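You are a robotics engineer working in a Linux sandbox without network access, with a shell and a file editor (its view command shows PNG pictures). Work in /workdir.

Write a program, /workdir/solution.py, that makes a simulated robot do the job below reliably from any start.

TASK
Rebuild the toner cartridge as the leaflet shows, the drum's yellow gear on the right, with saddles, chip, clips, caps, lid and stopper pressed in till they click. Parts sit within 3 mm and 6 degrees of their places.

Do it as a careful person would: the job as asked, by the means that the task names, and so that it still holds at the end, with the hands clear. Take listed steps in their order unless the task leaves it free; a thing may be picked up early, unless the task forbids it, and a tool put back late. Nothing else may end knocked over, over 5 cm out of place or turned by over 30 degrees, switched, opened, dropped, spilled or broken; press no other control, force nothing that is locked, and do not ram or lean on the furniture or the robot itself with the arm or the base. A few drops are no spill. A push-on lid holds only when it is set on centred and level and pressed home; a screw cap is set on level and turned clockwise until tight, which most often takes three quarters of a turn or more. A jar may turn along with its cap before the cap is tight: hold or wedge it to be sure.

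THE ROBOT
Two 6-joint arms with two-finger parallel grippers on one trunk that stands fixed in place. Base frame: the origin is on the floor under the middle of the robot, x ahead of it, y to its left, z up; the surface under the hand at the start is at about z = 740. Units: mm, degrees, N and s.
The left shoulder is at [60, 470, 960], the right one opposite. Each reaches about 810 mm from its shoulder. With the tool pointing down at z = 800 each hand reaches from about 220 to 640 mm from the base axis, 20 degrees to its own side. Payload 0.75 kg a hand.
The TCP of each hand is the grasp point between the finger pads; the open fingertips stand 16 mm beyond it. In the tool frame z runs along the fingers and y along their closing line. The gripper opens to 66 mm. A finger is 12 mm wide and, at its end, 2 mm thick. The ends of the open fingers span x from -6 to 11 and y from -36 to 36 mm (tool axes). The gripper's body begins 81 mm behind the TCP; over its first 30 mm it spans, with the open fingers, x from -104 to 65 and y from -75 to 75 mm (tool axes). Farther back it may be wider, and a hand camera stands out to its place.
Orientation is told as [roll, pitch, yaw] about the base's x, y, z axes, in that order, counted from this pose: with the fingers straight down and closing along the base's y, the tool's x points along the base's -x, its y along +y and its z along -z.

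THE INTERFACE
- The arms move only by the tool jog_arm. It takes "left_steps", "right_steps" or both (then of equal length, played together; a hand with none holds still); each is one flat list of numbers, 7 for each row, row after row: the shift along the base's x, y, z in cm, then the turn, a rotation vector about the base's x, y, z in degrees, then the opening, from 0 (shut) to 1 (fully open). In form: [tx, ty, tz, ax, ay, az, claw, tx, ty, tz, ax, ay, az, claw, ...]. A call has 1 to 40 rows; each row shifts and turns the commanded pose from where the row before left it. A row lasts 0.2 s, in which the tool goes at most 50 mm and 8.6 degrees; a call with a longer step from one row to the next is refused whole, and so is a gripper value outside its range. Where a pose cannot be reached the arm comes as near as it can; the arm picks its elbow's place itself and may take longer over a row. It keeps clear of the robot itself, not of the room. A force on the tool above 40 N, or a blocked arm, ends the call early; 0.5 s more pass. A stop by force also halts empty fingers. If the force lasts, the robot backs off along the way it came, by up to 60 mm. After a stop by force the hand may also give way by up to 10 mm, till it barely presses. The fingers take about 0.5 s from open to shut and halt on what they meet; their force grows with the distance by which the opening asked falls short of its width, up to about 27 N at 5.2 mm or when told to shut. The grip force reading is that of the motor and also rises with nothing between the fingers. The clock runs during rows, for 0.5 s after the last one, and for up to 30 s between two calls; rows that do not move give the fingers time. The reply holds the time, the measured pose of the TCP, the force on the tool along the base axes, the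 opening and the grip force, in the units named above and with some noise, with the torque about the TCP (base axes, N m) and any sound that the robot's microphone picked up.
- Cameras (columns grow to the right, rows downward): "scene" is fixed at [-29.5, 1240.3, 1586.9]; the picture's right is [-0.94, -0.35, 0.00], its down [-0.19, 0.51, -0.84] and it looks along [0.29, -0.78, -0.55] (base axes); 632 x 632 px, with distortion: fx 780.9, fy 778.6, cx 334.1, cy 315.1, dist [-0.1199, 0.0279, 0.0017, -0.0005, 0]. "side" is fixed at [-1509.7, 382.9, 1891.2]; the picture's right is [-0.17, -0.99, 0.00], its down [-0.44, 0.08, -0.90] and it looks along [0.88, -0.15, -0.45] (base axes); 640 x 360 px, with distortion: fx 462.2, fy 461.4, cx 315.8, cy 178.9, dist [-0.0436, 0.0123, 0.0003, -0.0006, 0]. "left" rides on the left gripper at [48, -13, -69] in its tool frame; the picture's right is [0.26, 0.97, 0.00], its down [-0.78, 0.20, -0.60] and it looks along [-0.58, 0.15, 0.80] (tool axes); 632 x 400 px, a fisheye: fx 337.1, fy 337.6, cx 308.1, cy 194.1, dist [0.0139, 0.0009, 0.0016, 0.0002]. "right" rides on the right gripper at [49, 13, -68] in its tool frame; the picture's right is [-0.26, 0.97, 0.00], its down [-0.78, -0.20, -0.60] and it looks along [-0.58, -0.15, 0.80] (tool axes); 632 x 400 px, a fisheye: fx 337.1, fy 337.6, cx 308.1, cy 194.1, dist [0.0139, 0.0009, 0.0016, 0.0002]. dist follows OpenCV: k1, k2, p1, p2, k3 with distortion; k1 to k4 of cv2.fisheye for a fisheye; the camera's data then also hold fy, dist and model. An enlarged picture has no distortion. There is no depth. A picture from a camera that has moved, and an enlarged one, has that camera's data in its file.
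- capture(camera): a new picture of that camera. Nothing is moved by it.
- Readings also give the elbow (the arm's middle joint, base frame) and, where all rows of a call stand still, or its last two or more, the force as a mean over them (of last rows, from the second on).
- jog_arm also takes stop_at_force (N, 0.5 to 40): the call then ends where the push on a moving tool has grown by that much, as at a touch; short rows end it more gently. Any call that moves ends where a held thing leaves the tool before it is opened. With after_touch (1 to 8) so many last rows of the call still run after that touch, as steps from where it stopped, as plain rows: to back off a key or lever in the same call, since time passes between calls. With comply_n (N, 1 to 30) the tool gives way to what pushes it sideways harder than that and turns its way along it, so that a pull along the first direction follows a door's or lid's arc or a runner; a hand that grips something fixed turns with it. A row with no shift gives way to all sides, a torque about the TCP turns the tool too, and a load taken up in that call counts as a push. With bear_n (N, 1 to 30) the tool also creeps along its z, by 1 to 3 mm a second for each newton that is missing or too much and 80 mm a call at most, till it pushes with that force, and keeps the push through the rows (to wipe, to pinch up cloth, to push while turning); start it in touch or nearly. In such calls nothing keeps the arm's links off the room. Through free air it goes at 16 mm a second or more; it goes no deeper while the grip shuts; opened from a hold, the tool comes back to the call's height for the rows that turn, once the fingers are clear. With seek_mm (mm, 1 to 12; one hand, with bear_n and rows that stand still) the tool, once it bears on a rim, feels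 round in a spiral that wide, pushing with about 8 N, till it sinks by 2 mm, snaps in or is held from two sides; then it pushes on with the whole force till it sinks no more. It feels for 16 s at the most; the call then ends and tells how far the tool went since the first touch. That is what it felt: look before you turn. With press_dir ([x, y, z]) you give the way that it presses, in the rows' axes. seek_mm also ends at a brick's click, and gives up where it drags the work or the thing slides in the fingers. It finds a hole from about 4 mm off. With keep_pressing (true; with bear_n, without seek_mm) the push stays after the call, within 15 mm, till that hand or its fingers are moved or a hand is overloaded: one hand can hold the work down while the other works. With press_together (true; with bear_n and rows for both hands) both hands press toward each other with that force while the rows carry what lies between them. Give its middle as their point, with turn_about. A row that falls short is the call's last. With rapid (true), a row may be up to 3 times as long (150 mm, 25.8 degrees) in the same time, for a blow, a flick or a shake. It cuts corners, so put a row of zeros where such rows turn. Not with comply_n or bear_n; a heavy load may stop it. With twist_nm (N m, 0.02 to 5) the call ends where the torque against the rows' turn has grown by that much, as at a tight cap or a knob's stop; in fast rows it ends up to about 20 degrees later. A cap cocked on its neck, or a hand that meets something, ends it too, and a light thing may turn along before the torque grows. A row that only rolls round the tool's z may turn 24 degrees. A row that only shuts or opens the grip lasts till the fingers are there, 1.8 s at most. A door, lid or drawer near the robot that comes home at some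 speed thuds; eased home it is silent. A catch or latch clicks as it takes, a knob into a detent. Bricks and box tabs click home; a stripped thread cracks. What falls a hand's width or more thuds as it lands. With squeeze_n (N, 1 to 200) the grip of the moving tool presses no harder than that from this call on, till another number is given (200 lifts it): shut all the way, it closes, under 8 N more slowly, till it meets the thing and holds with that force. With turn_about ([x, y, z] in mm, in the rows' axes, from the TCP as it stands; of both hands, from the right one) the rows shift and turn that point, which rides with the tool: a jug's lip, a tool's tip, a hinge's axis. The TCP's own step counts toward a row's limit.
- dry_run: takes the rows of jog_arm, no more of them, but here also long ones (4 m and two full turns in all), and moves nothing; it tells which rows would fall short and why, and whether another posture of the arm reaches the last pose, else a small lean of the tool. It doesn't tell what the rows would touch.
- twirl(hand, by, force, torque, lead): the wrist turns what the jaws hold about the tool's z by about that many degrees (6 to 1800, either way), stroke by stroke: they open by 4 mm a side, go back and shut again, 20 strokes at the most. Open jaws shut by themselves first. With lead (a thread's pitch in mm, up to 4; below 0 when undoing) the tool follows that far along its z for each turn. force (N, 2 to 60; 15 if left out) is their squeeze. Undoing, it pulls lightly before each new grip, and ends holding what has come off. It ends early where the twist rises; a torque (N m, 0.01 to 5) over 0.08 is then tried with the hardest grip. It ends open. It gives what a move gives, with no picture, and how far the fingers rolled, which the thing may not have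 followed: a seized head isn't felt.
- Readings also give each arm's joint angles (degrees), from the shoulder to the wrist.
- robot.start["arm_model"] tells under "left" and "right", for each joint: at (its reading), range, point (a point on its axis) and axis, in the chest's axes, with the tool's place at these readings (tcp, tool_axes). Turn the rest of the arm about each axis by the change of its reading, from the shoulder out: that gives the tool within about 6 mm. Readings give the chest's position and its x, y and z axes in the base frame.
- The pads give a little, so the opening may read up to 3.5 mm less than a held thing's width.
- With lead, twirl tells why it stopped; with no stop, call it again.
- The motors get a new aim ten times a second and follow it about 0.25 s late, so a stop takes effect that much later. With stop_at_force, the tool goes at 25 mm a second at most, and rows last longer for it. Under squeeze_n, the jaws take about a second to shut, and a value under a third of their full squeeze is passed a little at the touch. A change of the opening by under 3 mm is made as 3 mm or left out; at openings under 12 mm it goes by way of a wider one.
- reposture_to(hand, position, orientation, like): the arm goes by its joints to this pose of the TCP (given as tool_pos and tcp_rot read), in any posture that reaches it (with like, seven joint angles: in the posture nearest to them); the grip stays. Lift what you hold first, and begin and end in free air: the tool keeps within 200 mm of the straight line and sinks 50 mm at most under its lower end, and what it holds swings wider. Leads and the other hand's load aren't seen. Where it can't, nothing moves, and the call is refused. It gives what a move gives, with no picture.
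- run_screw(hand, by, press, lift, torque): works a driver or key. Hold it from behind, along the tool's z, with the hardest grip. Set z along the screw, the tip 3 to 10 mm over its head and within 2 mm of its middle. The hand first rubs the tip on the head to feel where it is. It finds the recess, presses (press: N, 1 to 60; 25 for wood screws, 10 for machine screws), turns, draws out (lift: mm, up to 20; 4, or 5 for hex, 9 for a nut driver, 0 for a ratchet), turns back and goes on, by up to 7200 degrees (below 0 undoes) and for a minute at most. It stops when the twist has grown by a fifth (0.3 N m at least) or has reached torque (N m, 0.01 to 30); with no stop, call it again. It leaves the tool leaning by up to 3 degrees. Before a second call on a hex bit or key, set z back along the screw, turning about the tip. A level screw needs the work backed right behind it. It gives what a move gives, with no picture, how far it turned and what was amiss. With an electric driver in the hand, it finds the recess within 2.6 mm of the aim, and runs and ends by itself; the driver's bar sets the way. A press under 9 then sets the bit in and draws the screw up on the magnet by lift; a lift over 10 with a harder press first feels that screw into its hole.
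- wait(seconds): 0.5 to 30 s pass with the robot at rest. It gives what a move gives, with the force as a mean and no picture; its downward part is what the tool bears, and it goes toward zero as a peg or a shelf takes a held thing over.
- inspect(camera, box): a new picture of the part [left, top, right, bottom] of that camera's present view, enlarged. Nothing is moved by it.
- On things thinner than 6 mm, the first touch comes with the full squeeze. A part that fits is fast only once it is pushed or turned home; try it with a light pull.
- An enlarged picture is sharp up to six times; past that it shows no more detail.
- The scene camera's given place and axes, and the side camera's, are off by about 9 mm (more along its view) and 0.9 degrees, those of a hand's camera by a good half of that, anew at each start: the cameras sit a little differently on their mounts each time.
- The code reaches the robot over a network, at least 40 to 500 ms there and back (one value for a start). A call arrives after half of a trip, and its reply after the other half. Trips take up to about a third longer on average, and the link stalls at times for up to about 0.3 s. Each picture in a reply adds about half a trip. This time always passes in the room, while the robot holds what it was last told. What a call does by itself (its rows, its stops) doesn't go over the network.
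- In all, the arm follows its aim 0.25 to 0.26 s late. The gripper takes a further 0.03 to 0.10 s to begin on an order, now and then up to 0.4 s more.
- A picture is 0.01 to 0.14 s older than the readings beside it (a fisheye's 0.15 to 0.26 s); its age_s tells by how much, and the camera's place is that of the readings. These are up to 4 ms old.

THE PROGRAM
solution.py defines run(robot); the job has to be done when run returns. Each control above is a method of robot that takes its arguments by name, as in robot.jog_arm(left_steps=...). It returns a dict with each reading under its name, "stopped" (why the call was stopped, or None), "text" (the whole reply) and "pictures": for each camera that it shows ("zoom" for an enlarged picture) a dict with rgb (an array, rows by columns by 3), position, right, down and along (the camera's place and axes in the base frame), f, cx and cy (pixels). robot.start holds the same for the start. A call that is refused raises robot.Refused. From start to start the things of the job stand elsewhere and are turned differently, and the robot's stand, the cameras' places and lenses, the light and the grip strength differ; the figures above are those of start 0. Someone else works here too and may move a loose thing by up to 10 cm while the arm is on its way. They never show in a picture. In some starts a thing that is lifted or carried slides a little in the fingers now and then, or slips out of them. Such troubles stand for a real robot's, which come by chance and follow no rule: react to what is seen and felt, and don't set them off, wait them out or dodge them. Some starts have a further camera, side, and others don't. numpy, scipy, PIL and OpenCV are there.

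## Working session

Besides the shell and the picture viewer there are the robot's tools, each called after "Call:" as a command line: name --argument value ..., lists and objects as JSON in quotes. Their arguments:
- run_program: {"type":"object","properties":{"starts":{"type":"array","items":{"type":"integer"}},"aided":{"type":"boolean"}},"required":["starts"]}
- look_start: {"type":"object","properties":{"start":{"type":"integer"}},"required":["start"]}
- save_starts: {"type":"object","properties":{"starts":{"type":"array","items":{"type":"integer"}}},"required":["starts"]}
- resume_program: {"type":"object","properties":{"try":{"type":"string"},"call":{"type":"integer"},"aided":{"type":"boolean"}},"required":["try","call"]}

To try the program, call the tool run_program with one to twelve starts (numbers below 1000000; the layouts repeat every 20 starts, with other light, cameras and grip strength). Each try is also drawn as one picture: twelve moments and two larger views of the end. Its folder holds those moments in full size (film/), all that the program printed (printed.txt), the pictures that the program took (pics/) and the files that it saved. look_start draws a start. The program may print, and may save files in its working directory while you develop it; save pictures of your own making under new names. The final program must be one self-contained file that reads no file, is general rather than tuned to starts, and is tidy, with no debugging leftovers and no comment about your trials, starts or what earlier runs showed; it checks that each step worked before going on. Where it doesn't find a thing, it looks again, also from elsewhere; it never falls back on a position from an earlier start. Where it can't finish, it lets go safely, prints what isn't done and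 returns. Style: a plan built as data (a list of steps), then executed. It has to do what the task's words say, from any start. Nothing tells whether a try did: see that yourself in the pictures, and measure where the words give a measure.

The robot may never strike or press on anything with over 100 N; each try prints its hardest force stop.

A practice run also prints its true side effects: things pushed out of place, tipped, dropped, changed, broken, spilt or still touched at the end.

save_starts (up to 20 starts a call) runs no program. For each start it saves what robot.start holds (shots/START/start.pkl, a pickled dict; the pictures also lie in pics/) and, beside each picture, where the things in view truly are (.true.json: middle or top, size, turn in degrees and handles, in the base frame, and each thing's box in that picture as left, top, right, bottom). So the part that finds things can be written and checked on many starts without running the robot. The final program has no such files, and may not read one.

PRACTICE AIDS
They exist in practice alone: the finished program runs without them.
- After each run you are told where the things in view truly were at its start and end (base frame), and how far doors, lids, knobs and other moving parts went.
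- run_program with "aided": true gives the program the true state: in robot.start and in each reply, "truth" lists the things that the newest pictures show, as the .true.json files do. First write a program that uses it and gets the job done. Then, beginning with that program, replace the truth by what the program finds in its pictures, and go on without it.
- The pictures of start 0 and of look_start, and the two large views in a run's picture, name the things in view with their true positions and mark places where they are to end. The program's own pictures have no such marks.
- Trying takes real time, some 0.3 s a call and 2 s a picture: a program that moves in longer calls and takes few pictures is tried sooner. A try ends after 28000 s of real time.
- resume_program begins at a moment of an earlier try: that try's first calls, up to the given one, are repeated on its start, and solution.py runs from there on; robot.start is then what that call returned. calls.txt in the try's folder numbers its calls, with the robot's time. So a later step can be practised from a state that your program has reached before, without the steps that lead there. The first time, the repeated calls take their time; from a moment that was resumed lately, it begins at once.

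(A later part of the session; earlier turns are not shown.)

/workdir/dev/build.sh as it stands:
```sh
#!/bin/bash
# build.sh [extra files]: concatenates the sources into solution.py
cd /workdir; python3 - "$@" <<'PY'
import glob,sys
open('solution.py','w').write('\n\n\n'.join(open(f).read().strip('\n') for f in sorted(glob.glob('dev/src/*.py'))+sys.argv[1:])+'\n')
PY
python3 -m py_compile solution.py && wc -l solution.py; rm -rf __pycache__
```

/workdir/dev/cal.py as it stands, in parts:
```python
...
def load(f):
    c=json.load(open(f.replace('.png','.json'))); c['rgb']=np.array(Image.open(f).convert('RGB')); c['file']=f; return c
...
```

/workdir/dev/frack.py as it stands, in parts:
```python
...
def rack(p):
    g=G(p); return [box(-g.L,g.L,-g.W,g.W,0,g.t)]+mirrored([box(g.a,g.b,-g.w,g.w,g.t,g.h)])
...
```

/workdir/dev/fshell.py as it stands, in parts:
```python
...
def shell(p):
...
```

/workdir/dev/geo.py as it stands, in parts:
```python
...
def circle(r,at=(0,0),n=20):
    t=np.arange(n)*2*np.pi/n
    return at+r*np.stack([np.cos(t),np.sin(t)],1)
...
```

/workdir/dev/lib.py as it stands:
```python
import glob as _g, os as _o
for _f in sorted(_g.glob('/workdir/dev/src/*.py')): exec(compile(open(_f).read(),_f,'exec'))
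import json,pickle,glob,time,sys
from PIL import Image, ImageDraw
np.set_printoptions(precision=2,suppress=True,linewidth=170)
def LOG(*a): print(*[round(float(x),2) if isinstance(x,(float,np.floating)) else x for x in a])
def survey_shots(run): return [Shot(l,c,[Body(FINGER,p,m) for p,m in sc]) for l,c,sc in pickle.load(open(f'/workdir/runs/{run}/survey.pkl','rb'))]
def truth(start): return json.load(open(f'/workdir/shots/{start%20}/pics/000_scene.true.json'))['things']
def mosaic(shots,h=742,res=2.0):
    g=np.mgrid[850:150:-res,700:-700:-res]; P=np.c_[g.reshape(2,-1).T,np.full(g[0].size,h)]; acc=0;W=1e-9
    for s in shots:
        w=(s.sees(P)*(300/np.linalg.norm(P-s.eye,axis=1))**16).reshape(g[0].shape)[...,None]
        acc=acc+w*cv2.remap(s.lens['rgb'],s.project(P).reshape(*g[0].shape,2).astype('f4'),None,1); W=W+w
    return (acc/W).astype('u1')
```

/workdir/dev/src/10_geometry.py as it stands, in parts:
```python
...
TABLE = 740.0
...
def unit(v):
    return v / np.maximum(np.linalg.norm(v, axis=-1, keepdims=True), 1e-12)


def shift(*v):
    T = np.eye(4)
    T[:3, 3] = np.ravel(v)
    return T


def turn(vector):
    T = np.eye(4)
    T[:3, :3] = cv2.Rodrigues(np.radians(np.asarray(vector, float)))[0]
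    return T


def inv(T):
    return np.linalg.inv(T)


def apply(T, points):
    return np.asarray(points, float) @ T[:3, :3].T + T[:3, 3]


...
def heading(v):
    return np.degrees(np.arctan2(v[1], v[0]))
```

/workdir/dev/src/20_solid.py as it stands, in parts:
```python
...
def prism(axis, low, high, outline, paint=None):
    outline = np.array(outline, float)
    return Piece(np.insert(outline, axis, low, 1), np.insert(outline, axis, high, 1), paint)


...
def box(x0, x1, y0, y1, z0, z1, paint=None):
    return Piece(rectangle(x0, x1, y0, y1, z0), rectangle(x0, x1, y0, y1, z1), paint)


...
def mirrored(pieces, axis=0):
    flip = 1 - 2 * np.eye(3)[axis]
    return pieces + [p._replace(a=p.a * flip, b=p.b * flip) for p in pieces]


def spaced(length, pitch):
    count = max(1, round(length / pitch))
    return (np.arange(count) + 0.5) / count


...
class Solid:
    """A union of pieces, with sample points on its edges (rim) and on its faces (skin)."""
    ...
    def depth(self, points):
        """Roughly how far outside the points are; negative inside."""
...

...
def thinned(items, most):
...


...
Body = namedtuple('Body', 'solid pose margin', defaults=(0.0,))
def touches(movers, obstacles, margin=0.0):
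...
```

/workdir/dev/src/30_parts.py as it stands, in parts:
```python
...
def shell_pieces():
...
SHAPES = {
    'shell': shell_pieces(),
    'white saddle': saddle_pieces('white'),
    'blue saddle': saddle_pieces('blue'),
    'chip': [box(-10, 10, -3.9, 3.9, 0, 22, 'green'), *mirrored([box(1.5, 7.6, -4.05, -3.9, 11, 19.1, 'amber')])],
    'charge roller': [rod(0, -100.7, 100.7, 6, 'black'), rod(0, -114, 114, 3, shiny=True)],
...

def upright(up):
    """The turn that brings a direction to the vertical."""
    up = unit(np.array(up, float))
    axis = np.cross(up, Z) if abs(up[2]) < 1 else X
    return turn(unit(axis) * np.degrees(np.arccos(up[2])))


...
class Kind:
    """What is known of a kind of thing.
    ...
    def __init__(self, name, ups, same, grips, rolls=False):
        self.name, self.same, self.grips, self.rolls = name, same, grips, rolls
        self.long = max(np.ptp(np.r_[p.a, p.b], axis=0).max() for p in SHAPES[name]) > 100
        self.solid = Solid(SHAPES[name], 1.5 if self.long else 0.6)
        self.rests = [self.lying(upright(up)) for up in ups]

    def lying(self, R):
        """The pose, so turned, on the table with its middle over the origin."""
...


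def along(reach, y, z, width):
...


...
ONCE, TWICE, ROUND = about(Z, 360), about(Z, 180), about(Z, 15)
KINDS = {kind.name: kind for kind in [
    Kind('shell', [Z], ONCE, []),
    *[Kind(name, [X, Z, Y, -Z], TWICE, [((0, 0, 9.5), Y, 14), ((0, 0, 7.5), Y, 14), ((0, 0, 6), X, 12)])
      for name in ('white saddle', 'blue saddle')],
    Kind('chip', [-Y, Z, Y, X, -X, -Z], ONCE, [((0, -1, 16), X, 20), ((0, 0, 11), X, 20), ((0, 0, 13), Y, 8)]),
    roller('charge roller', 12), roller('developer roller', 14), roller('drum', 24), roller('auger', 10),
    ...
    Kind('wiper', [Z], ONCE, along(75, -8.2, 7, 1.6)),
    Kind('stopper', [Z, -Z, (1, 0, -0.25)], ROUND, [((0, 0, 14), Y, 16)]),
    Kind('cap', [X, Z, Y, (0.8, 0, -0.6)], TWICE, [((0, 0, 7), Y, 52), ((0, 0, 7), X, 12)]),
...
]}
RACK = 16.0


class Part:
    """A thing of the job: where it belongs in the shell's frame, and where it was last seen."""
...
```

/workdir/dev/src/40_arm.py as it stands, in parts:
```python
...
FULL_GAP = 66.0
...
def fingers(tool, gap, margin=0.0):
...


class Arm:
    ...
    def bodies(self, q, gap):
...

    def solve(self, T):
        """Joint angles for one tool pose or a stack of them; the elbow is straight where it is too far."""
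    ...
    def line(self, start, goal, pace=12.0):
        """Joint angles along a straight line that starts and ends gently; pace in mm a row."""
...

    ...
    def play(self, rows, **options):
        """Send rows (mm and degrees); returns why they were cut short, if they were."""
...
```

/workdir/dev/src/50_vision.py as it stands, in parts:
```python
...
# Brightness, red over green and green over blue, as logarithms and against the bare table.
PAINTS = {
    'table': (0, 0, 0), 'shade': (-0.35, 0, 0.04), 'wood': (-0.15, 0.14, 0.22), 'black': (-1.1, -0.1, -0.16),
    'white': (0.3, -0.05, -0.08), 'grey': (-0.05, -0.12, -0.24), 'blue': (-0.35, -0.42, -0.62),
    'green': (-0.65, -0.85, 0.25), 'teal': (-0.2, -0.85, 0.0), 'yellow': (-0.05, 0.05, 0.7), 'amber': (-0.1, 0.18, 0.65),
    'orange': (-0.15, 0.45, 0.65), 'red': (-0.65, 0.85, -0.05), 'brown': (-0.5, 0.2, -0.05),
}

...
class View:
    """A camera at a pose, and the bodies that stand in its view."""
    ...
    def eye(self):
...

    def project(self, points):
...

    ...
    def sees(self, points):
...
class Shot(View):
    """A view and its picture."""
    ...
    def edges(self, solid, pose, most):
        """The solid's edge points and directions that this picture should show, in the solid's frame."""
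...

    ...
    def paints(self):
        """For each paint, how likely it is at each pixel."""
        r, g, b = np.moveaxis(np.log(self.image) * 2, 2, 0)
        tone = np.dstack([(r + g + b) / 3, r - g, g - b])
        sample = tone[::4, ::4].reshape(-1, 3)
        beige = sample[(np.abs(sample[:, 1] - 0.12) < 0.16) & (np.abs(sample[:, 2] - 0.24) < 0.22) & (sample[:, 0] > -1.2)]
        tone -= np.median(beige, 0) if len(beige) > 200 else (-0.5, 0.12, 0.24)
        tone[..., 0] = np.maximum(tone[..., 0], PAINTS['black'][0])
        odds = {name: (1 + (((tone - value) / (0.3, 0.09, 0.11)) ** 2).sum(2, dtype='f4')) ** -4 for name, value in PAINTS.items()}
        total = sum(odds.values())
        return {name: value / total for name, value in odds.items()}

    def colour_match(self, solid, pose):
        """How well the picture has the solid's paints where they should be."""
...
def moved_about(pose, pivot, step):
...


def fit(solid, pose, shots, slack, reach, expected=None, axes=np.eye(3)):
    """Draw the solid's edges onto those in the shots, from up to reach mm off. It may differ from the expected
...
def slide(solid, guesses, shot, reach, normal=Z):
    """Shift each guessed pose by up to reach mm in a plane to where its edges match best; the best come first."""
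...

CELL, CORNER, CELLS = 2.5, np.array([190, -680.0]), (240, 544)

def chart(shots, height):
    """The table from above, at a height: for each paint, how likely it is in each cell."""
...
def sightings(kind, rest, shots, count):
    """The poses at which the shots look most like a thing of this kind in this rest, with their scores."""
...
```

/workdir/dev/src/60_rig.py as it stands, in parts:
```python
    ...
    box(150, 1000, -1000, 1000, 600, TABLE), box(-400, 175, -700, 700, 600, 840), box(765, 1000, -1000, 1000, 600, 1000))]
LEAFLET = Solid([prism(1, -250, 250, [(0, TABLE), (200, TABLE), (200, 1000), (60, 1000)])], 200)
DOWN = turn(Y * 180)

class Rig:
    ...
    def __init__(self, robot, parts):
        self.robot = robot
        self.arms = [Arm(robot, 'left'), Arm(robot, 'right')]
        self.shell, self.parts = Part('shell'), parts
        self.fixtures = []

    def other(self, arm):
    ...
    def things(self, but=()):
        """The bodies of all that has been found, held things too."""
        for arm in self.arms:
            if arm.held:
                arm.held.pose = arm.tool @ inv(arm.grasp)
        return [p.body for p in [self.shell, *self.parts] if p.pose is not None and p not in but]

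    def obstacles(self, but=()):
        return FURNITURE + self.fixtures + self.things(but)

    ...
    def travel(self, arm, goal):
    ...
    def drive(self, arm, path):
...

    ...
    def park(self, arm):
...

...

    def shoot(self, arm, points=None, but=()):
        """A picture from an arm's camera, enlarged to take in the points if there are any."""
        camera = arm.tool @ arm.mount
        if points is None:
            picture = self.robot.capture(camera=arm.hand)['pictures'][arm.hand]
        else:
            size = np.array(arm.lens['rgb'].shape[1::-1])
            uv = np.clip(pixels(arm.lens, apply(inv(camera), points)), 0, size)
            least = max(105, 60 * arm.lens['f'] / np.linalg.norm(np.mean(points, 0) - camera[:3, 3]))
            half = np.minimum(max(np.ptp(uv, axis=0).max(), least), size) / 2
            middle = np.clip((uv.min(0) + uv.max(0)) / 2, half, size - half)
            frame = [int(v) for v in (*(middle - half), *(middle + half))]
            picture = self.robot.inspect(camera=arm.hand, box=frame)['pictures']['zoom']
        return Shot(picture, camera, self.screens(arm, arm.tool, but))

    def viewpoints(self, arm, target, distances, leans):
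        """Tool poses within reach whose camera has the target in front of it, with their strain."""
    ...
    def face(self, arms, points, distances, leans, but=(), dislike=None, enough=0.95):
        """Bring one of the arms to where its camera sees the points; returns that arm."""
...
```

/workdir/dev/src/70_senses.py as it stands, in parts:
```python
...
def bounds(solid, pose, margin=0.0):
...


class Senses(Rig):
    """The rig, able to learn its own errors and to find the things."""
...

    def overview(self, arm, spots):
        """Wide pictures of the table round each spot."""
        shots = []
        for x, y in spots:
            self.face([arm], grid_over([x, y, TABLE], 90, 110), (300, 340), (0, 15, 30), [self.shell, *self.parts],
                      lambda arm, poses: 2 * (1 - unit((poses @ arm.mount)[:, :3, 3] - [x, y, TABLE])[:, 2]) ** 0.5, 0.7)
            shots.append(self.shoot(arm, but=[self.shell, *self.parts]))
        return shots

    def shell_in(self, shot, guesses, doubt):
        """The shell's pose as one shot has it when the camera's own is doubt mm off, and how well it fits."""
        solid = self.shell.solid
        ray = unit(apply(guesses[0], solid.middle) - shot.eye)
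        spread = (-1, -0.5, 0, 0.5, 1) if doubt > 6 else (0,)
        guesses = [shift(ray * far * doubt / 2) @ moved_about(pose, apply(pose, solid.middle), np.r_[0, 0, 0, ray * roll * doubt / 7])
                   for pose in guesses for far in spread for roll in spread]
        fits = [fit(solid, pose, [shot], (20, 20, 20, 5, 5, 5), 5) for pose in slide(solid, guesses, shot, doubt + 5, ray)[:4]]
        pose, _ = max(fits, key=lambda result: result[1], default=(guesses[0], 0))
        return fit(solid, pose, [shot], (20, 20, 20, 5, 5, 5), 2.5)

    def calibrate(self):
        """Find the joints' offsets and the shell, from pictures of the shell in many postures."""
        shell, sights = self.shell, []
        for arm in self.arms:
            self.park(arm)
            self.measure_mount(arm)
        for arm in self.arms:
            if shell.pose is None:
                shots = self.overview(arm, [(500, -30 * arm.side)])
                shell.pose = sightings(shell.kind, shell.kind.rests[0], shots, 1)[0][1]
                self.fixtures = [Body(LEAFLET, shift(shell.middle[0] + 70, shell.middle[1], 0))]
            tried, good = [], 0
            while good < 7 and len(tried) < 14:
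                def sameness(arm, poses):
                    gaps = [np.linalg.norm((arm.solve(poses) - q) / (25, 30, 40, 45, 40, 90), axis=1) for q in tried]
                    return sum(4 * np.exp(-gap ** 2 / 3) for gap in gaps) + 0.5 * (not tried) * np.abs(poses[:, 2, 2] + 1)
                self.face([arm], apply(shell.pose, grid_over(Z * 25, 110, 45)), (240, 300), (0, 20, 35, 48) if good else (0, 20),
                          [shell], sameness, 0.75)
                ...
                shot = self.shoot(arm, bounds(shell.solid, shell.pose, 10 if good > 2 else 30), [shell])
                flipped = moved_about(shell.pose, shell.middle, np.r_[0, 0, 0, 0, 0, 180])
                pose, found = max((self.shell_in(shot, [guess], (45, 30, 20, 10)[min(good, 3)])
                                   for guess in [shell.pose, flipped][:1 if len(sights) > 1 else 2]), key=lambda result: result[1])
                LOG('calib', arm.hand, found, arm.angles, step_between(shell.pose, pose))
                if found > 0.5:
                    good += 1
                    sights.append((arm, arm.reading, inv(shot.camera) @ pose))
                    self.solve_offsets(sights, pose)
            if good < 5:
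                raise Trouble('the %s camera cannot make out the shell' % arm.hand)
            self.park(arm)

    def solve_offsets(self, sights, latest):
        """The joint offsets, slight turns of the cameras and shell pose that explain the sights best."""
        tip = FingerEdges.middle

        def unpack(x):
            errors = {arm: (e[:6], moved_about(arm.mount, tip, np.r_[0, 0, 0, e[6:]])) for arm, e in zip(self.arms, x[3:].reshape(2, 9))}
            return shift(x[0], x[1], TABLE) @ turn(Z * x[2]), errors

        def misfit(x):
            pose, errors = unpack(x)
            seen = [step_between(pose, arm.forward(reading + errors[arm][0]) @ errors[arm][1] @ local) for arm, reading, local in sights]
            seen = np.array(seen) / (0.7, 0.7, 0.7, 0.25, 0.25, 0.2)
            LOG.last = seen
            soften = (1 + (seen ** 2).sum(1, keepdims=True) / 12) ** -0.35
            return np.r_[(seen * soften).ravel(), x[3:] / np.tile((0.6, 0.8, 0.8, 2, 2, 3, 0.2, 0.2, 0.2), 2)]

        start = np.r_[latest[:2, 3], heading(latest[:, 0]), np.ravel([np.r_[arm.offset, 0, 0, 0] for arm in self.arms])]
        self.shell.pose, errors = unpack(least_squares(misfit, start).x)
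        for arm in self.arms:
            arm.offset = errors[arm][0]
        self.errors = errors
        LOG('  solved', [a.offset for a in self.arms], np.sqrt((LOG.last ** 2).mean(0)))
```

View /workdir/dev/m.png

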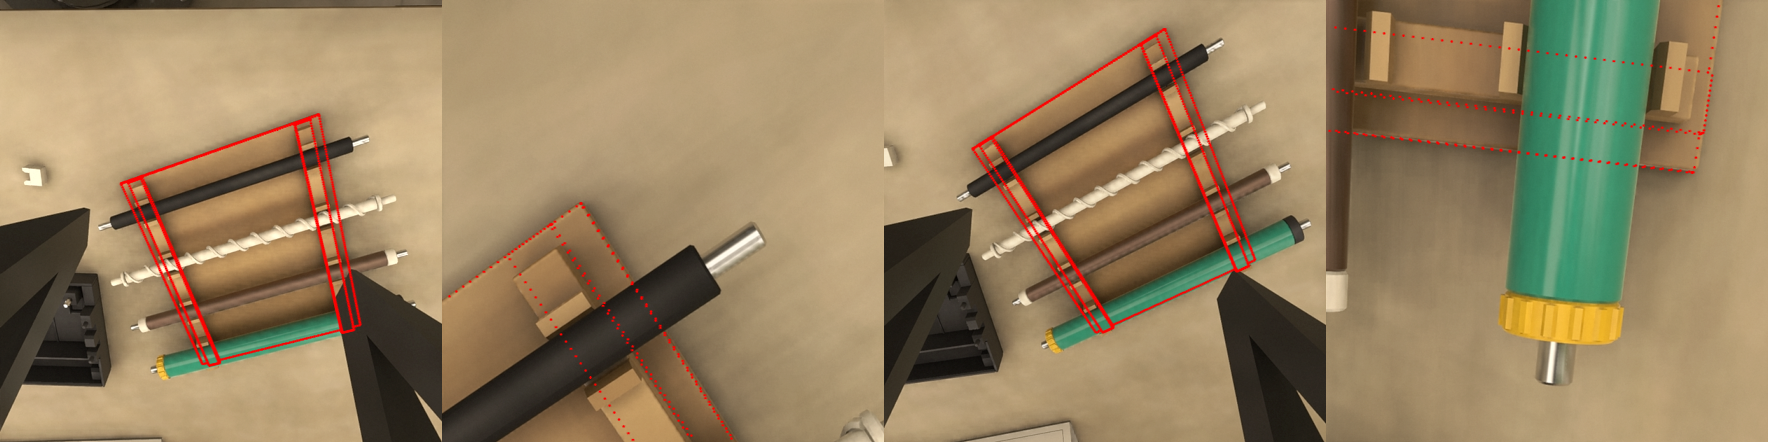

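```bash
cd /workdir/dev/src; python3 - <<'EOF'
import re
s=open('50_vision.py').read()
a=s.index("PAINTS = {"); b=s.index("}",a)+1
s=s[:a]+'''PAINTS = {
    'table': (0, 0, 0), 'shade': (-0.3, 0.01, 0.03), 'floor': (-0.4, -0.01, -0.06), 'wood': (-0.17, 0.1, 0.14),
    'black': (-0.9, -0.05, -0.15), 'white': (0.3, -0.07, -0.12), 'grey': (0, -0.07, -0.16), 'blue': (-0.28, -0.35, -0.55),
    'green': (-0.45, -0.5, 0.2), 'teal': (-0.46, -0.93, 0.02), 'yellow': (0, 0, 0.58), 'amber': (-0.03, 0.13, 0.38),
    'orange': (-0.24, 0.35, 0.55), 'red': (-0.38, 0.77, -0.02), 'brown': (-0.65, 0.13, 0.03),
}'''+s[b:]
s=s.replace('''(np.abs(sample[:, 1] - 0.12) < 0.16) & (np.abs(sample[:, 2] - 0.24) < 0.22) & (sample[:, 0] > -1.2)]''','''(np.abs(sample - (-0.45, 0.1, 0.22)) < (0.6, 0.13, 0.18)).all(1)]''')
s=s.replace("else (-0.5, 0.12, 0.24)","else (-0.4, 0.1, 0.2)").replace("(0.3, 0.09, 0.11)","(0.28, 0.07, 0.08)")
s=s.replace("CELL, CORNER, CELLS = 2.5, np.array([190, -680.0]), (240, 544)","CELL, CORNER, CELLS = 2.5, np.array([190, -650.0]), (248, 520)")
open('50_vision.py','w').write(s)
s=open('30_parts.py').read()
s=s.replace("11, 19.1, 'amber')","11, 19.1, 'yellow')")
s=s.replace("    'shell': shell_pieces(),\n","    'shell': shell_pieces(),\n    'rack': [box(-85, 85, -104, 104, 0, 4, 'wood'), *mirrored([box(63, 77, -100, 100, 4, 20)._replace(shiny=True)])],\n")
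s=s.replace("    Kind('shell', [Z], ONCE, []),\n","    Kind('shell', [Z], ONCE, along(60, -59.4, 15, 2.7) + along(60, 56.8, 25, 3) + [((x, -6, 33), X, 10) for x in (-127, 127)]),\n    Kind('rack', [Z], TWICE, []),\n")
s=s.replace("[Z, -Z, (1, 0, -0.25)]","[Z, (1, 0, -0.25), -Z]")
s=s.replace('''        self.rests = [self.lying(upright(up)) for up in ups]
''','''        self.rests = [self.lying(upright(up)) for up in ups]
        self.rests += [shift(Z * RACK) @ self.rests[0]] if rolls else []
''').replace("RACK = 16.0\n","").replace("def upright(up):","RACK = 16.0\n\n\ndef upright(up):").replace("}\n\n\nRACK","}\nRACK")
open('30_parts.py','w').write(s)
s=open('60_rig.py').read()
s=s.replace("LEAFLET = Solid([prism(1, -250, 250, [(0, TABLE), (200, TABLE), (200, 1000), (60, 1000)])], 200)\n","UNKNOWN = Body(Solid([prism(1, -400, 400, [(560, TABLE), (800, TABLE), (800, 990), (620, 990)])], 200), np.eye(4))\n")
s=s.replace("        self.fixtures = []\n","        self.rack, self.background, self.edge = Part('rack'), [UNKNOWN], None\n")
s=s.replace("[self.shell, *self.parts] if p.pose","[self.shell, self.rack, *self.parts] if p.pose").replace("FURNITURE + self.fixtures","FURNITURE + self.background")
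s=s.replace('''    def shoot(self, arm, points=None, but=()):
        """A picture from an arm's camera, enlarged to take in the points if there are any."""''','''    def shoot(self, arm, points=None, but=()):
        """A picture from an arm's camera, enlarged to take in the points if there are any; but: what is looked at."""''')
open('60_rig.py','w').write(s)

s=open('70_senses.py').read()
a=s.index("    def overview("); b=s.index("    def shell_in(")
s=s[:a]+'''    def scan(self, low, high, times):
        """Wide pictures that show each spot of this stretch of the table so many times, as far as they can."""
        def spots(pitch):
            return np.array([(low[0] + (high[0] - low[0]) * u, low[1] + (high[1] - low[1]) * v, TABLE)
                             for u in spaced(high[0] - low[0], pitch) for v in spaced(high[1] - low[1], pitch)])

        cells, options, shots = spots(30), [], []
        for arm, spot in product(self.arms, spots(130)):
            poses, strain = self.viewpoints(arm, spot, (330,), (0, 20))
            for pose in thinned(poses[strain < 1], 14):
                view = View(arm.lens, pose @ arm.mount, fingers(pose, FULL_GAP, 4))
                options.append((arm, pose, view.sees(cells) & (unit(view.eye - cells)[:, 2] > 0.68)))
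        wanted, chosen = np.full(len(cells), times), []
        while options and len(chosen) < 14:
            arm, pose, seen = options.pop(np.argmax([(wanted[seen] ** 2).sum() for _, _, seen in options]))
            if (wanted[seen] ** 2).sum() < max(2, len(cells) / 60):
                break
            if not touches(arm.bodies(arm.solve(pose), FULL_GAP), self.obstacles(), 20):
                wanted = np.maximum(wanted - seen, 0)
                chosen.append((arm, pose))
        for arm in self.arms:
            for pose in sorted((pose for a, pose in chosen if a is arm), key=lambda pose: arm.solve(pose)[5]):
                self.travel(arm, pose)
                shots.append(self.shoot(arm, but=[self.shell, self.rack, *self.parts]))
            self.park(arm)
        return shots

'''+s[b:]
s=s.replace('''        for arm in self.arms:
            if shell.pose is None:
                shots = self.overview(arm, [(500, -30 * arm.side)])
                shell.pose = sightings(shell.kind, shell.kind.rests[0], shots, 1)[0][1]
                self.fixtures = [Body(LEAFLET, shift(shell.middle[0] + 70, shell.middle[1], 0))]
''','''        shell.pose = sightings(shell.kind, shell.kind.rests[0], self.scan((330, -300), (680, 300), 1), 1)[0][1]
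        for arm in self.arms:
''')
s=s.replace("self.solve_offsets(sights, pose)\n","self.solve_offsets(sights, pose, mounts)\n").replace("def solve_offsets(self, sights, latest):","def solve_offsets(self, sights, latest, mounts):")
s=s.replace("        shell.pose = sightings","        mounts = [arm.mount for arm in self.arms]\n        shell.pose = sightings")
s=s.replace("errors = {arm: (e[:6], moved_about(arm.mount, tip, np.r_[0, 0, 0, e[6:]])) for arm, e in zip(self.arms, x[3:].reshape(2, 9))}","errors = {arm: (e[:6], moved_about(mount, tip, np.r_[0, 0, 0, e[6:]]))\n                      for arm, mount, e in zip(self.arms, mounts, x[3:].reshape(2, 9))}")
s=s.replace("            arm.offset = errors[arm][0]\n        self.errors = errors\n","            arm.offset, arm.mount = errors[arm]\n")
s+='''
    def survey(self):
        """Find the table's edge, the rack, the parts, and whatever else stands at the back."""
        shots = self.scan((200, -600), (760, 600), 2)
        DUMP('survey', shots)
        view = chart(shots, TABLE)
        steps = [np.median(half, axis=1)[:64] for half in np.split(view['table'][:, 60:-60], 2, 1)]
        self.edge = CORNER[0] + CELL * (2 + max(np.argmax(s[4:] - s[:-4]) for s in steps))
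        self.background = [UNKNOWN._replace(pose=shift(self.shell.middle[0] - 480, 0, 0))]
        _, self.rack.pose = sightings(self.rack.kind, self.rack.kind.rests[0], shots, 1)[0]
        self.rack.pose, found = fit(self.rack.solid, self.rack.pose, shots, (8, 8, 0.1, 0.05, 0.05, 4), 10)
        LOG('edge', self.edge, 'rack', self.rack.middle, found)
        for part in sorted(self.parts, key=lambda part: not part.kind.long):
            self.search(part, shots)
        cells = np.c_[np.indices(CELLS).reshape(2, -1).T * CELL + CORNER, np.full(np.prod(CELLS), TABLE + 2)]
        strange = (view['table'] + view['shade'] < 0.4).ravel()
        for solid, pose, _ in self.things():
            local = apply(inv(pose), cells)
            strange &= ((local < solid.low - 28) | (local > solid.high + 28)).any(1)
        crowded = strange.reshape(CELLS[0] // 8, 8, -1, 8).mean((1, 3)) > 0.6
        corners = [CORNER + 20 * np.array(cell) for cell in np.argwhere(crowded)]
        fronts = {y: min(c[0] for c in corners if c[1] == y and c[0] > 520) for x, y in corners if x > 520 and abs(y) < 480}
        pieces = [prism(1, y, y + 20, [(x - 10, TABLE), (900, TABLE), (900, 990), (x + 40, 990)]) for y, x in fronts.items()]
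        self.background = [Body(Solid(pieces, 200), np.eye(4))] if pieces else []
        LOG('background', {int(y): int(x) for y, x in fronts.items()})

    def search(self, part, shots):
        """Look closely at the likeliest places in these shots till the part is found there."""
        kind = part.kind
        part.pose = None
        candidates = [s for rest in kind.rests[:2] for s in sightings(kind, rest, shots, 6)]
        tried = []
        for score, pose in sorted(candidates, key=lambda candidate: -candidate[0]):
            if kind.long:
                pose, _ = fit(kind.solid, pose, shots, (8, 8, 6, 3, 3, 3) if kind.rolls else (8, 8, 0.1, 0.05, 0.05, 3), 8)
            middle = apply(pose, kind.solid.middle)
            taken = any(solid.depth(apply(inv(at), [middle]))[0] < 4 for solid, at, _ in self.things([self.rack]))
            if score > 0.08 and len(tried) < 3 and not taken and all(np.linalg.norm(middle - t) > 12 for t in tried):
                tried.append(middle)
                part.pose = pose
                LOG('candidate', kind.name, score, middle)
                if self.examine(part):
                    return True
                part.pose = None
        return False

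    def examine(self, part):
        """Take a close look at where the part should lie; whether it is there."""
        long = part.kind.long
        arm = self.face(self.arms, bounds(part.solid, part.pose, 2 if long else 12), (260, 320) if long else (170, 210),
                        (0, 15, 30) if long else (20, 32), [part], enough=0.85 if long else 0.99)
        return self.recognise(part, self.shoot(arm, bounds(part.solid, part.pose, 20), [part]), 14)

    def recognise(self, part, shot, reach):
        """Fit the part to a shot: as it lay if that does, else in any other way of lying."""
        kind, solid = part.kind, part.solid
        turned = [moved_about(part.pose, part.middle, np.r_[0, 0, 0, 0, 0, a]) for a in (0, -3, 3, 180, 177, 183)]
        others = [shift(*part.middle[:2], 0) @ turn(Z * yaw) @ rest for rest in kind.rests for yaw in range(0, 360, 12)
                  if yaw == 0 or len(kind.same) < 3 or abs(rest[2, 2]) < 0.9]
        results = []
        for guesses, keep in ((turned[:3], 1), (turned[3:], 1)) if kind.long else ((turned[:1], 1), (others, 8)):
            for pose in slide(solid, guesses, shot, reach)[:keep]:
                pose, found = fit(solid, pose, [shot], (5, 5, 0.4, 0.15, 0.15, 8), 3 if kind.long else 1.5)
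                results.append((found, shot.colour_match(solid, pose), pose))
        found, colour, pose = max(results, key=lambda result: result[0] + 0.6 * result[1], default=(0, 0, None))
        LOG('  recognise', kind.name, found, colour, None if pose is None else (apply(pose, solid.middle), pose[2, :3], round(heading(pose[:, 0]))), np.sort([r[0] for r in results])[::-1])
        DUMP('recognise', (kind.name, shot, part.pose, pose))
        if found > 0.45 and colour > 0.15:
            part.pose = pose
            return True
        return False
'''
open('70_senses.py','w').write(s)
EOF
cat > /workdir/dev/devlog.py <<'EOF'
import pickle, time, traceback, os
np.set_printoptions(precision=2, suppress=True, linewidth=220)
CALLS = [0]
def LOG(*a):
    with open('log.txt', 'a') as f: print('[%d]' % CALLS[0], *[round(float(x), 2) if isinstance(x, (float, np.floating)) else x for x in a], file=f)
def _plain(o):
    if isinstance(o, View):
        names = {id(k.solid): n for n, k in KINDS.items()}; names.update({id(globals()[n]): n for n in ('FINGER', 'PALM', 'UPPER_LINK', 'FORE_LINK')})
        return dict(shot=True, lens={k: (cv2.imencode('.png', v)[1] if k == 'rgb' else v) for k, v in o.lens.items()}, camera=o.camera, screens=[(names[id(b.solid)], b.pose, b.margin) for b in o.screens])
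    return [_plain(x) for x in o] if isinstance(o, (list, tuple)) else o
def DUMP(tag, o):
    with open('dump.pkl', 'ab') as f: pickle.dump((tag, CALLS[0], _plain(o)), f)
class Counted:
    def __init__(s, robot): s.r = robot; s.start = robot.start; s.Refused = robot.Refused
    def __getattr__(s, name):
        def call(**k):
            CALLS[0] += 1
            return getattr(s.r, name)(**k)
        return call
EOF
cat >> /workdir/dev/lib.py <<'EOF'
def DUMP(*a): pass
def _rich(o):
    if isinstance(o,dict) and o.get('shot'):
        return Shot({k:(cv2.imdecode(v,1) if k=='rgb' else v) for k,v in o['lens'].items()},o['camera'],[Body(KINDS[n].solid if n in KINDS else globals()[n],p,m) for n,p,m in o['screens']])
    return [_rich(x) for x in o] if isinstance(o,list) else o
def dumps(run,tag=None):
    with open(glob.glob(f'/workdir/runs/{run}*')[0]+'/dump.pkl','rb') as f:
        while True:
            try: t,c,o=pickle.load(f)
            except EOFError: return
            if tag is None or t in tag.split('|'): yield t,c,_rich(o)
def draw(shot,items,size=420,gamma=.7,text=''):
    a=((shot.lens['rgb']/255.)**gamma*255).astype('u1'); k=size/a.shape[1]; a=cv2.resize(a,None,fx=k,fy=k,interpolation=cv2.INTER_AREA)
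    for n,(S,T) in enumerate(items):
        if T is None: continue
        p,_=shot.edges(S,T,1500)
        if len(p):
            for x,y in (shot.project(apply(T,p))+.5)*k-.5: cv2.circle(a,(int(x*16),int(y*16)),8,[(255,0,0),(0,255,255),(255,0,255)][n%3],-1,cv2.LINE_AA,4)
    cv2.putText(a,text,(3,14),0,.45,(255,0,255)); return np.pad(a,((0,size-a.shape[0]),(0,0),(0,0)))
def sheet(ims,cols=4):
    ims=list(ims)
    while len(ims)%cols: ims.append(ims[0]*0)
    Image.fromarray(np.concatenate([np.concatenate(ims[k:k+cols],1) for k in range(0,len(ims),cols)])).save('/workdir/dev/m.png')
EOF
cat > /workdir/dev/t7.py <<'EOF'
def run(robot):
    t=time.process_time()
    names=['white saddle','blue saddle','chip','charge roller','developer roller','drum','auger','lid','wiper','stopper','cap','cap','clip','clip','cover']
    r=Senses(Counted(robot),[Part(n) for n in names])
    try:
        r.calibrate(); r.survey()
        LOG('missing',[p.kind.name for p in r.parts if p.pose is None])
        arm=r.arms[0]; r.park(r.arms[1]); k=1 if r.shell.pose[0,1]>0 else -1
        best=None
        for lean in (25,35,45):
          for flip in (0,180):
            G=shift(-30*k,-59.4 if k>0 else 56.8,12 if k>0 else 22)@turn(Y*(180-k*lean))@turn(Z*flip)@shift(-3,0,-16); T=r.shell.pose@G; c=arm.strain(T)+arm.strain(shift(0,0,50)@T)+flip/1000
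            if (best is None or c<best[0]) and not touches(arm.bodies(arm.solve(T),16),r.obstacles(),0.5): best=(c,T)
        T=best[1]; arm.opening=16; r.travel(arm,shift(0,0,50)@T); r.drive(arm,arm.line(arm.tool,T)); arm.opening=0; arm.play([np.zeros(6)]*5); LOG(arm.reply['text'])
        r.drive(arm,arm.line(arm.tool,shift(-62,0,0)@T,6)); LOG(arm.reply['text'])
        arm.opening=16; arm.play([np.zeros(6)]*5); r.drive(arm,arm.line(arm.tool,shift(0,0,60)@arm.tool))
    except Exception: LOG(traceback.format_exc()); print(traceback.format_exc()[-600:])
    LOG('cpu',time.process_time()-t)
EOF
cd /workdir; dev/build.sh dev/devlog.py dev/t7.py
```

```text
1092 solution.py
```

Call:
run_program --starts '[22,34,38]'

```text
start 22: the program ran to its end; ended at 544 s after 121 calls; force stops 0; side effects: none; picture: runs/021_start22/film.png
truly, at the start (base frame, mm): cartridge shell middle [539.0, -137.0, 763.0], turned -107.0 degrees; charge roller middle [437.0, 168.0, 762.0], turned -83.0 degrees; toner auger middle [489.0, 174.0, 763.0], turned -83.0 degrees; developer roller middle [540.0, 180.0, 763.0], turned -83.0 degrees; imaging drum middle [635.0, 256.0, 752.0], turned -58.0 degrees; drum wiper middle [327.0, -387.0, 746.0], turned 87.0 degrees; drum cover middle [659.0, -421.0, 745.0], turned 28.0 degrees; white roller saddle middle [331.0, 6.0, 746.0], turned 166.0 degrees; wiper clip middle [352.0, -107.0, 746.0], turned 167.0 degrees; bearing cap middle [311.0, -93.0, 746.0], turned -7.0 degrees; blue roller saddle middle [401.0, -32.0, 747.0], turned -80.0 degrees; wiper clip middle [392.0, -230.0, 746.0], turned 140.0 degrees; bearing cap middle [340.0, -163.0, 746.0], turned -7.0 degrees; counter chip middle [395.0, -87.0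, 744.0], turned 68.0 degrees; hopper lid middle [446.0, -470.0, 750.0], turned -83.0 degrees; hopper stopper middle [379.0, -360.0, 750.0], turned -96.0 degrees
truly, at the end (base frame, mm): cartridge shell middle [539.0, -137.0, 763.0], turned -107.0 degrees; charge roller middle [437.0, 168.0, 762.0], turned -83.0 degrees; toner auger middle [489.0, 174.0, 763.0], turned -83.0 degrees; developer roller middle [540.0, 180.0, 763.0], turned -83.0 degrees; imaging drum middle [635.0, 256.0, 752.0], turned -58.0 degrees; drum wiper middle [327.0, -387.0, 746.0], turned 87.0 degrees; drum cover middle [659.0, -421.0, 745.0], turned 28.0 degrees; white roller saddle middle [331.0, 6.0, 746.0], turned 166.0 degrees; wiper clip middle [352.0, -107.0, 746.0], turned 167.0 degrees; bearing cap middle [311.0, -93.0, 746.0], turned -7.0 degrees; blue roller saddle middle [401.0, -32.0, 747.0], turned -80.0 degrees; wiper clip middle [392.0, -230.0, 746.0], turned 140.0 degrees; bearing cap middle [340.0, -163.0, 746.0], turned -7.0 degrees; counter chip middle [395.0, -87.0, 744.0], turned 68.0 degrees; hopper lid middle [446.0, -470.0, 750.0], turned -83.0 degrees; hopper stopper middle [379.0, -360.0, 750.0], turned -96.0 degrees
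ey
    self.search(part, shots)
    ~~~~~~~~~~~^^^^^^^^^^^^^
  File "solution.py", line 1022, in search
    if self.examine(part):
       ~~~~~~~~~~~~^^^^^^
  File "solution.py", line 1030, in examine
    arm = self.face(self.arms, bounds(part.solid, part.pose, 2 if long else 12), (260, 320) if long else (170, 210),
                    (0, 15, 30) if long else (20, 32), [part], enough=0.85 if long else 0.99)
  File "solution.py", line 857, in face
    raise Trouble('no camera can be brought to see [%d, %d, %d]' % tuple(target))
<run_path>.Trouble: no camera can be brought to see [712, 5, 747]

start 34: the program ran to its end; ended at 528 s after 120 calls; force stops 0; side effects: none; picture: runs/021_start34/film.png
truly, at the start (base frame, mm): cartridge shell middle [559.0, 19.0, 763.0], turned -70.0 degrees; charge roller middle [493.0, 311.0, 762.0], turned -74.0 degrees; toner auger middle [543.0, 325.0, 763.0], turned -74.0 degrees; developer roller middle [593.0, 339.0, 763.0], turned -74.0 degrees; imaging drum middle [643.0, 353.0, 768.0], turned -74.0 degrees; drum wiper middle [425.0, -326.0, 746.0], turned -88.0 degrees; drum cover middle [629.0, -349.0, 745.0], turned -97.0 degrees; white roller saddle middle [421.0, 148.0, 747.0], turned -99.0 degrees; wiper clip middle [409.0, 19.0, 746.0], turned -57.0 degrees; bearing cap middle [345.0, 23.0, 746.0], turned 125.0 degrees; blue roller saddle middle [390.0, 105.0, 746.0], turned -43.0 degrees; wiper clip middle [400.0, -145.0, 746.0], turned 7.0 degrees; bearing cap middle [333.0, -159.0, 746.0], turned 111.0 degrees; counter chip middle [402.0, -25.0, 751.0], turned -77.0 degrees; hopper lid middle [508.0, -358.0, 750.0], turned 76.0 degrees; hopper stopper middle [357.0, -290.0, 750.0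], turned 24.0 degrees
truly, at the end (base frame, mm): cartridge shell middle [559.0, 19.0, 763.0], turned -70.0 degrees; charge roller middle [493.0, 311.0, 762.0], turned -74.0 degrees; toner auger middle [543.0, 325.0, 763.0], turned -74.0 degrees; developer roller middle [593.0, 339.0, 763.0], turned -74.0 degrees; imaging drum middle [643.0, 353.0, 768.0], turned -74.0 degrees; drum wiper middle [425.0, -326.0, 746.0], turned -88.0 degrees; drum cover middle [629.0, -349.0, 745.0], turned -97.0 degrees; white roller saddle middle [421.0, 148.0, 747.0], turned -99.0 degrees; wiper clip middle [409.0, 19.0, 746.0], turned -57.0 degrees; bearing cap middle [345.0, 23.0, 746.0], turned 125.0 degrees; blue roller saddle middle [390.0, 105.0, 746.0], turned -43.0 degrees; wiper clip middle [400.0, -145.0, 746.0], turned 7.0 degrees; bearing cap middle [333.0, -159.0, 746.0], turned 111.0 degrees; counter chip middle [402.0, -25.0, 751.0], turned -77.0 degrees; hopper lid middle [508.0, -358.0, 750.0], turned 76.0 degrees; hopper stopper middle [357.0, -290.0, 750.0], turned 24.0 degrees
    self.search(part, shots)
    ~~~~~~~~~~~^^^^^^^^^^^^^
  File "solution.py", line 1022, in search
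    if self.examine(part):
       ~~~~~~~~~~~~^^^^^^
  File "solution.py", line 1030, in examine
    arm = self.face(self.arms, bounds(part.solid, part.pose, 2 if long else 12), (260, 320) if long else (170, 210),
                    (0, 15, 30) if long else (20, 32), [part], enough=0.85 if long else 0.99)
  File "solution.py", line 857, in face
    raise Trouble('no camera can be brought to see [%d, %d, %d]' % tuple(target))
<run_path>.Trouble: no camera can be brought to see [705, -217, 746]

start 38: the program ran to its end; ended at 567 s after 139 calls; force stops 0; side effects: none; picture: runs/021_start38/film.png
truly, at the start (base frame, mm): cartridge shell middle [578.0, -10.0, 763.0], turned 97.0 degrees; charge roller middle [413.0, 284.0, 762.0], turned -69.0 degrees; toner auger middle [461.0, 303.0, 763.0], turned -69.0 degrees; developer roller middle [510.0, 321.0, 763.0], turned -69.0 degrees; imaging drum middle [585.0, 409.0, 756.0], turned 92.0 degrees; drum wiper middle [421.0, -351.0, 746.0], turned -106.0 degrees; drum cover middle [626.0, -325.0, 745.0], turned -97.0 degrees; white roller saddle middle [330.0, 134.0, 746.0], turned 129.0 degrees; wiper clip middle [333.0, -100.0, 746.0], turned -159.0 degrees; bearing cap middle [357.0, 75.0, 746.0], turned 171.0 degrees; blue roller saddle middle [469.0, 127.0, 746.0], turned -118.0 degrees; wiper clip middle [431.0, -134.0, 746.0], turned 37.0 degrees; bearing cap middle [384.0, 3.0, 746.0], turned -75.0 degrees; counter chip middle [443.0, -80.0, 744.0], turned 52.0 degrees; hopper lid middle [505.0, -317.0, 750.0], turned -89.0 degrees; hopper stopper middle [324.0, -189.0, 750.0], turned -30.0 degrees
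truly, at the end (base frame, mm): cartridge shell middle [520.0, -9.0, 763.0], turned 98.0 degrees; charge roller middle [413.0, 284.0, 762.0], turned -69.0 degrees; toner auger middle [461.0, 303.0, 763.0], turned -69.0 degrees; developer roller middle [510.0, 321.0, 763.0], turned -69.0 degrees; imaging drum middle [585.0, 409.0, 756.0], turned 92.0 degrees; drum wiper middle [421.0, -351.0, 746.0], turned -106.0 degrees; drum cover middle [626.0, -325.0, 745.0], turned -97.0 degrees; white roller saddle middle [330.0, 134.0, 746.0], turned 129.0 degrees; wiper clip middle [333.0, -100.0, 746.0], turned -159.0 degrees; bearing cap middle [357.0, 75.0, 746.0], turned 171.0 degrees; blue roller saddle middle [468.0, 128.0, 746.0], turned -131.0 degrees; wiper clip middle [431.0, -134.0, 746.0], turned 37.0 degrees; bearing cap middle [384.0, 3.0, 746.0], turned -75.0 degrees; counter chip middle [443.0, -80.0, 744.0], turned 52.0 degrees; hopper lid middle [505.0, -317.0, 750.0], turned -89.0 degrees; hopper stopper middle [324.0, -189.0, 750.0], turned -30.0 degrees
```

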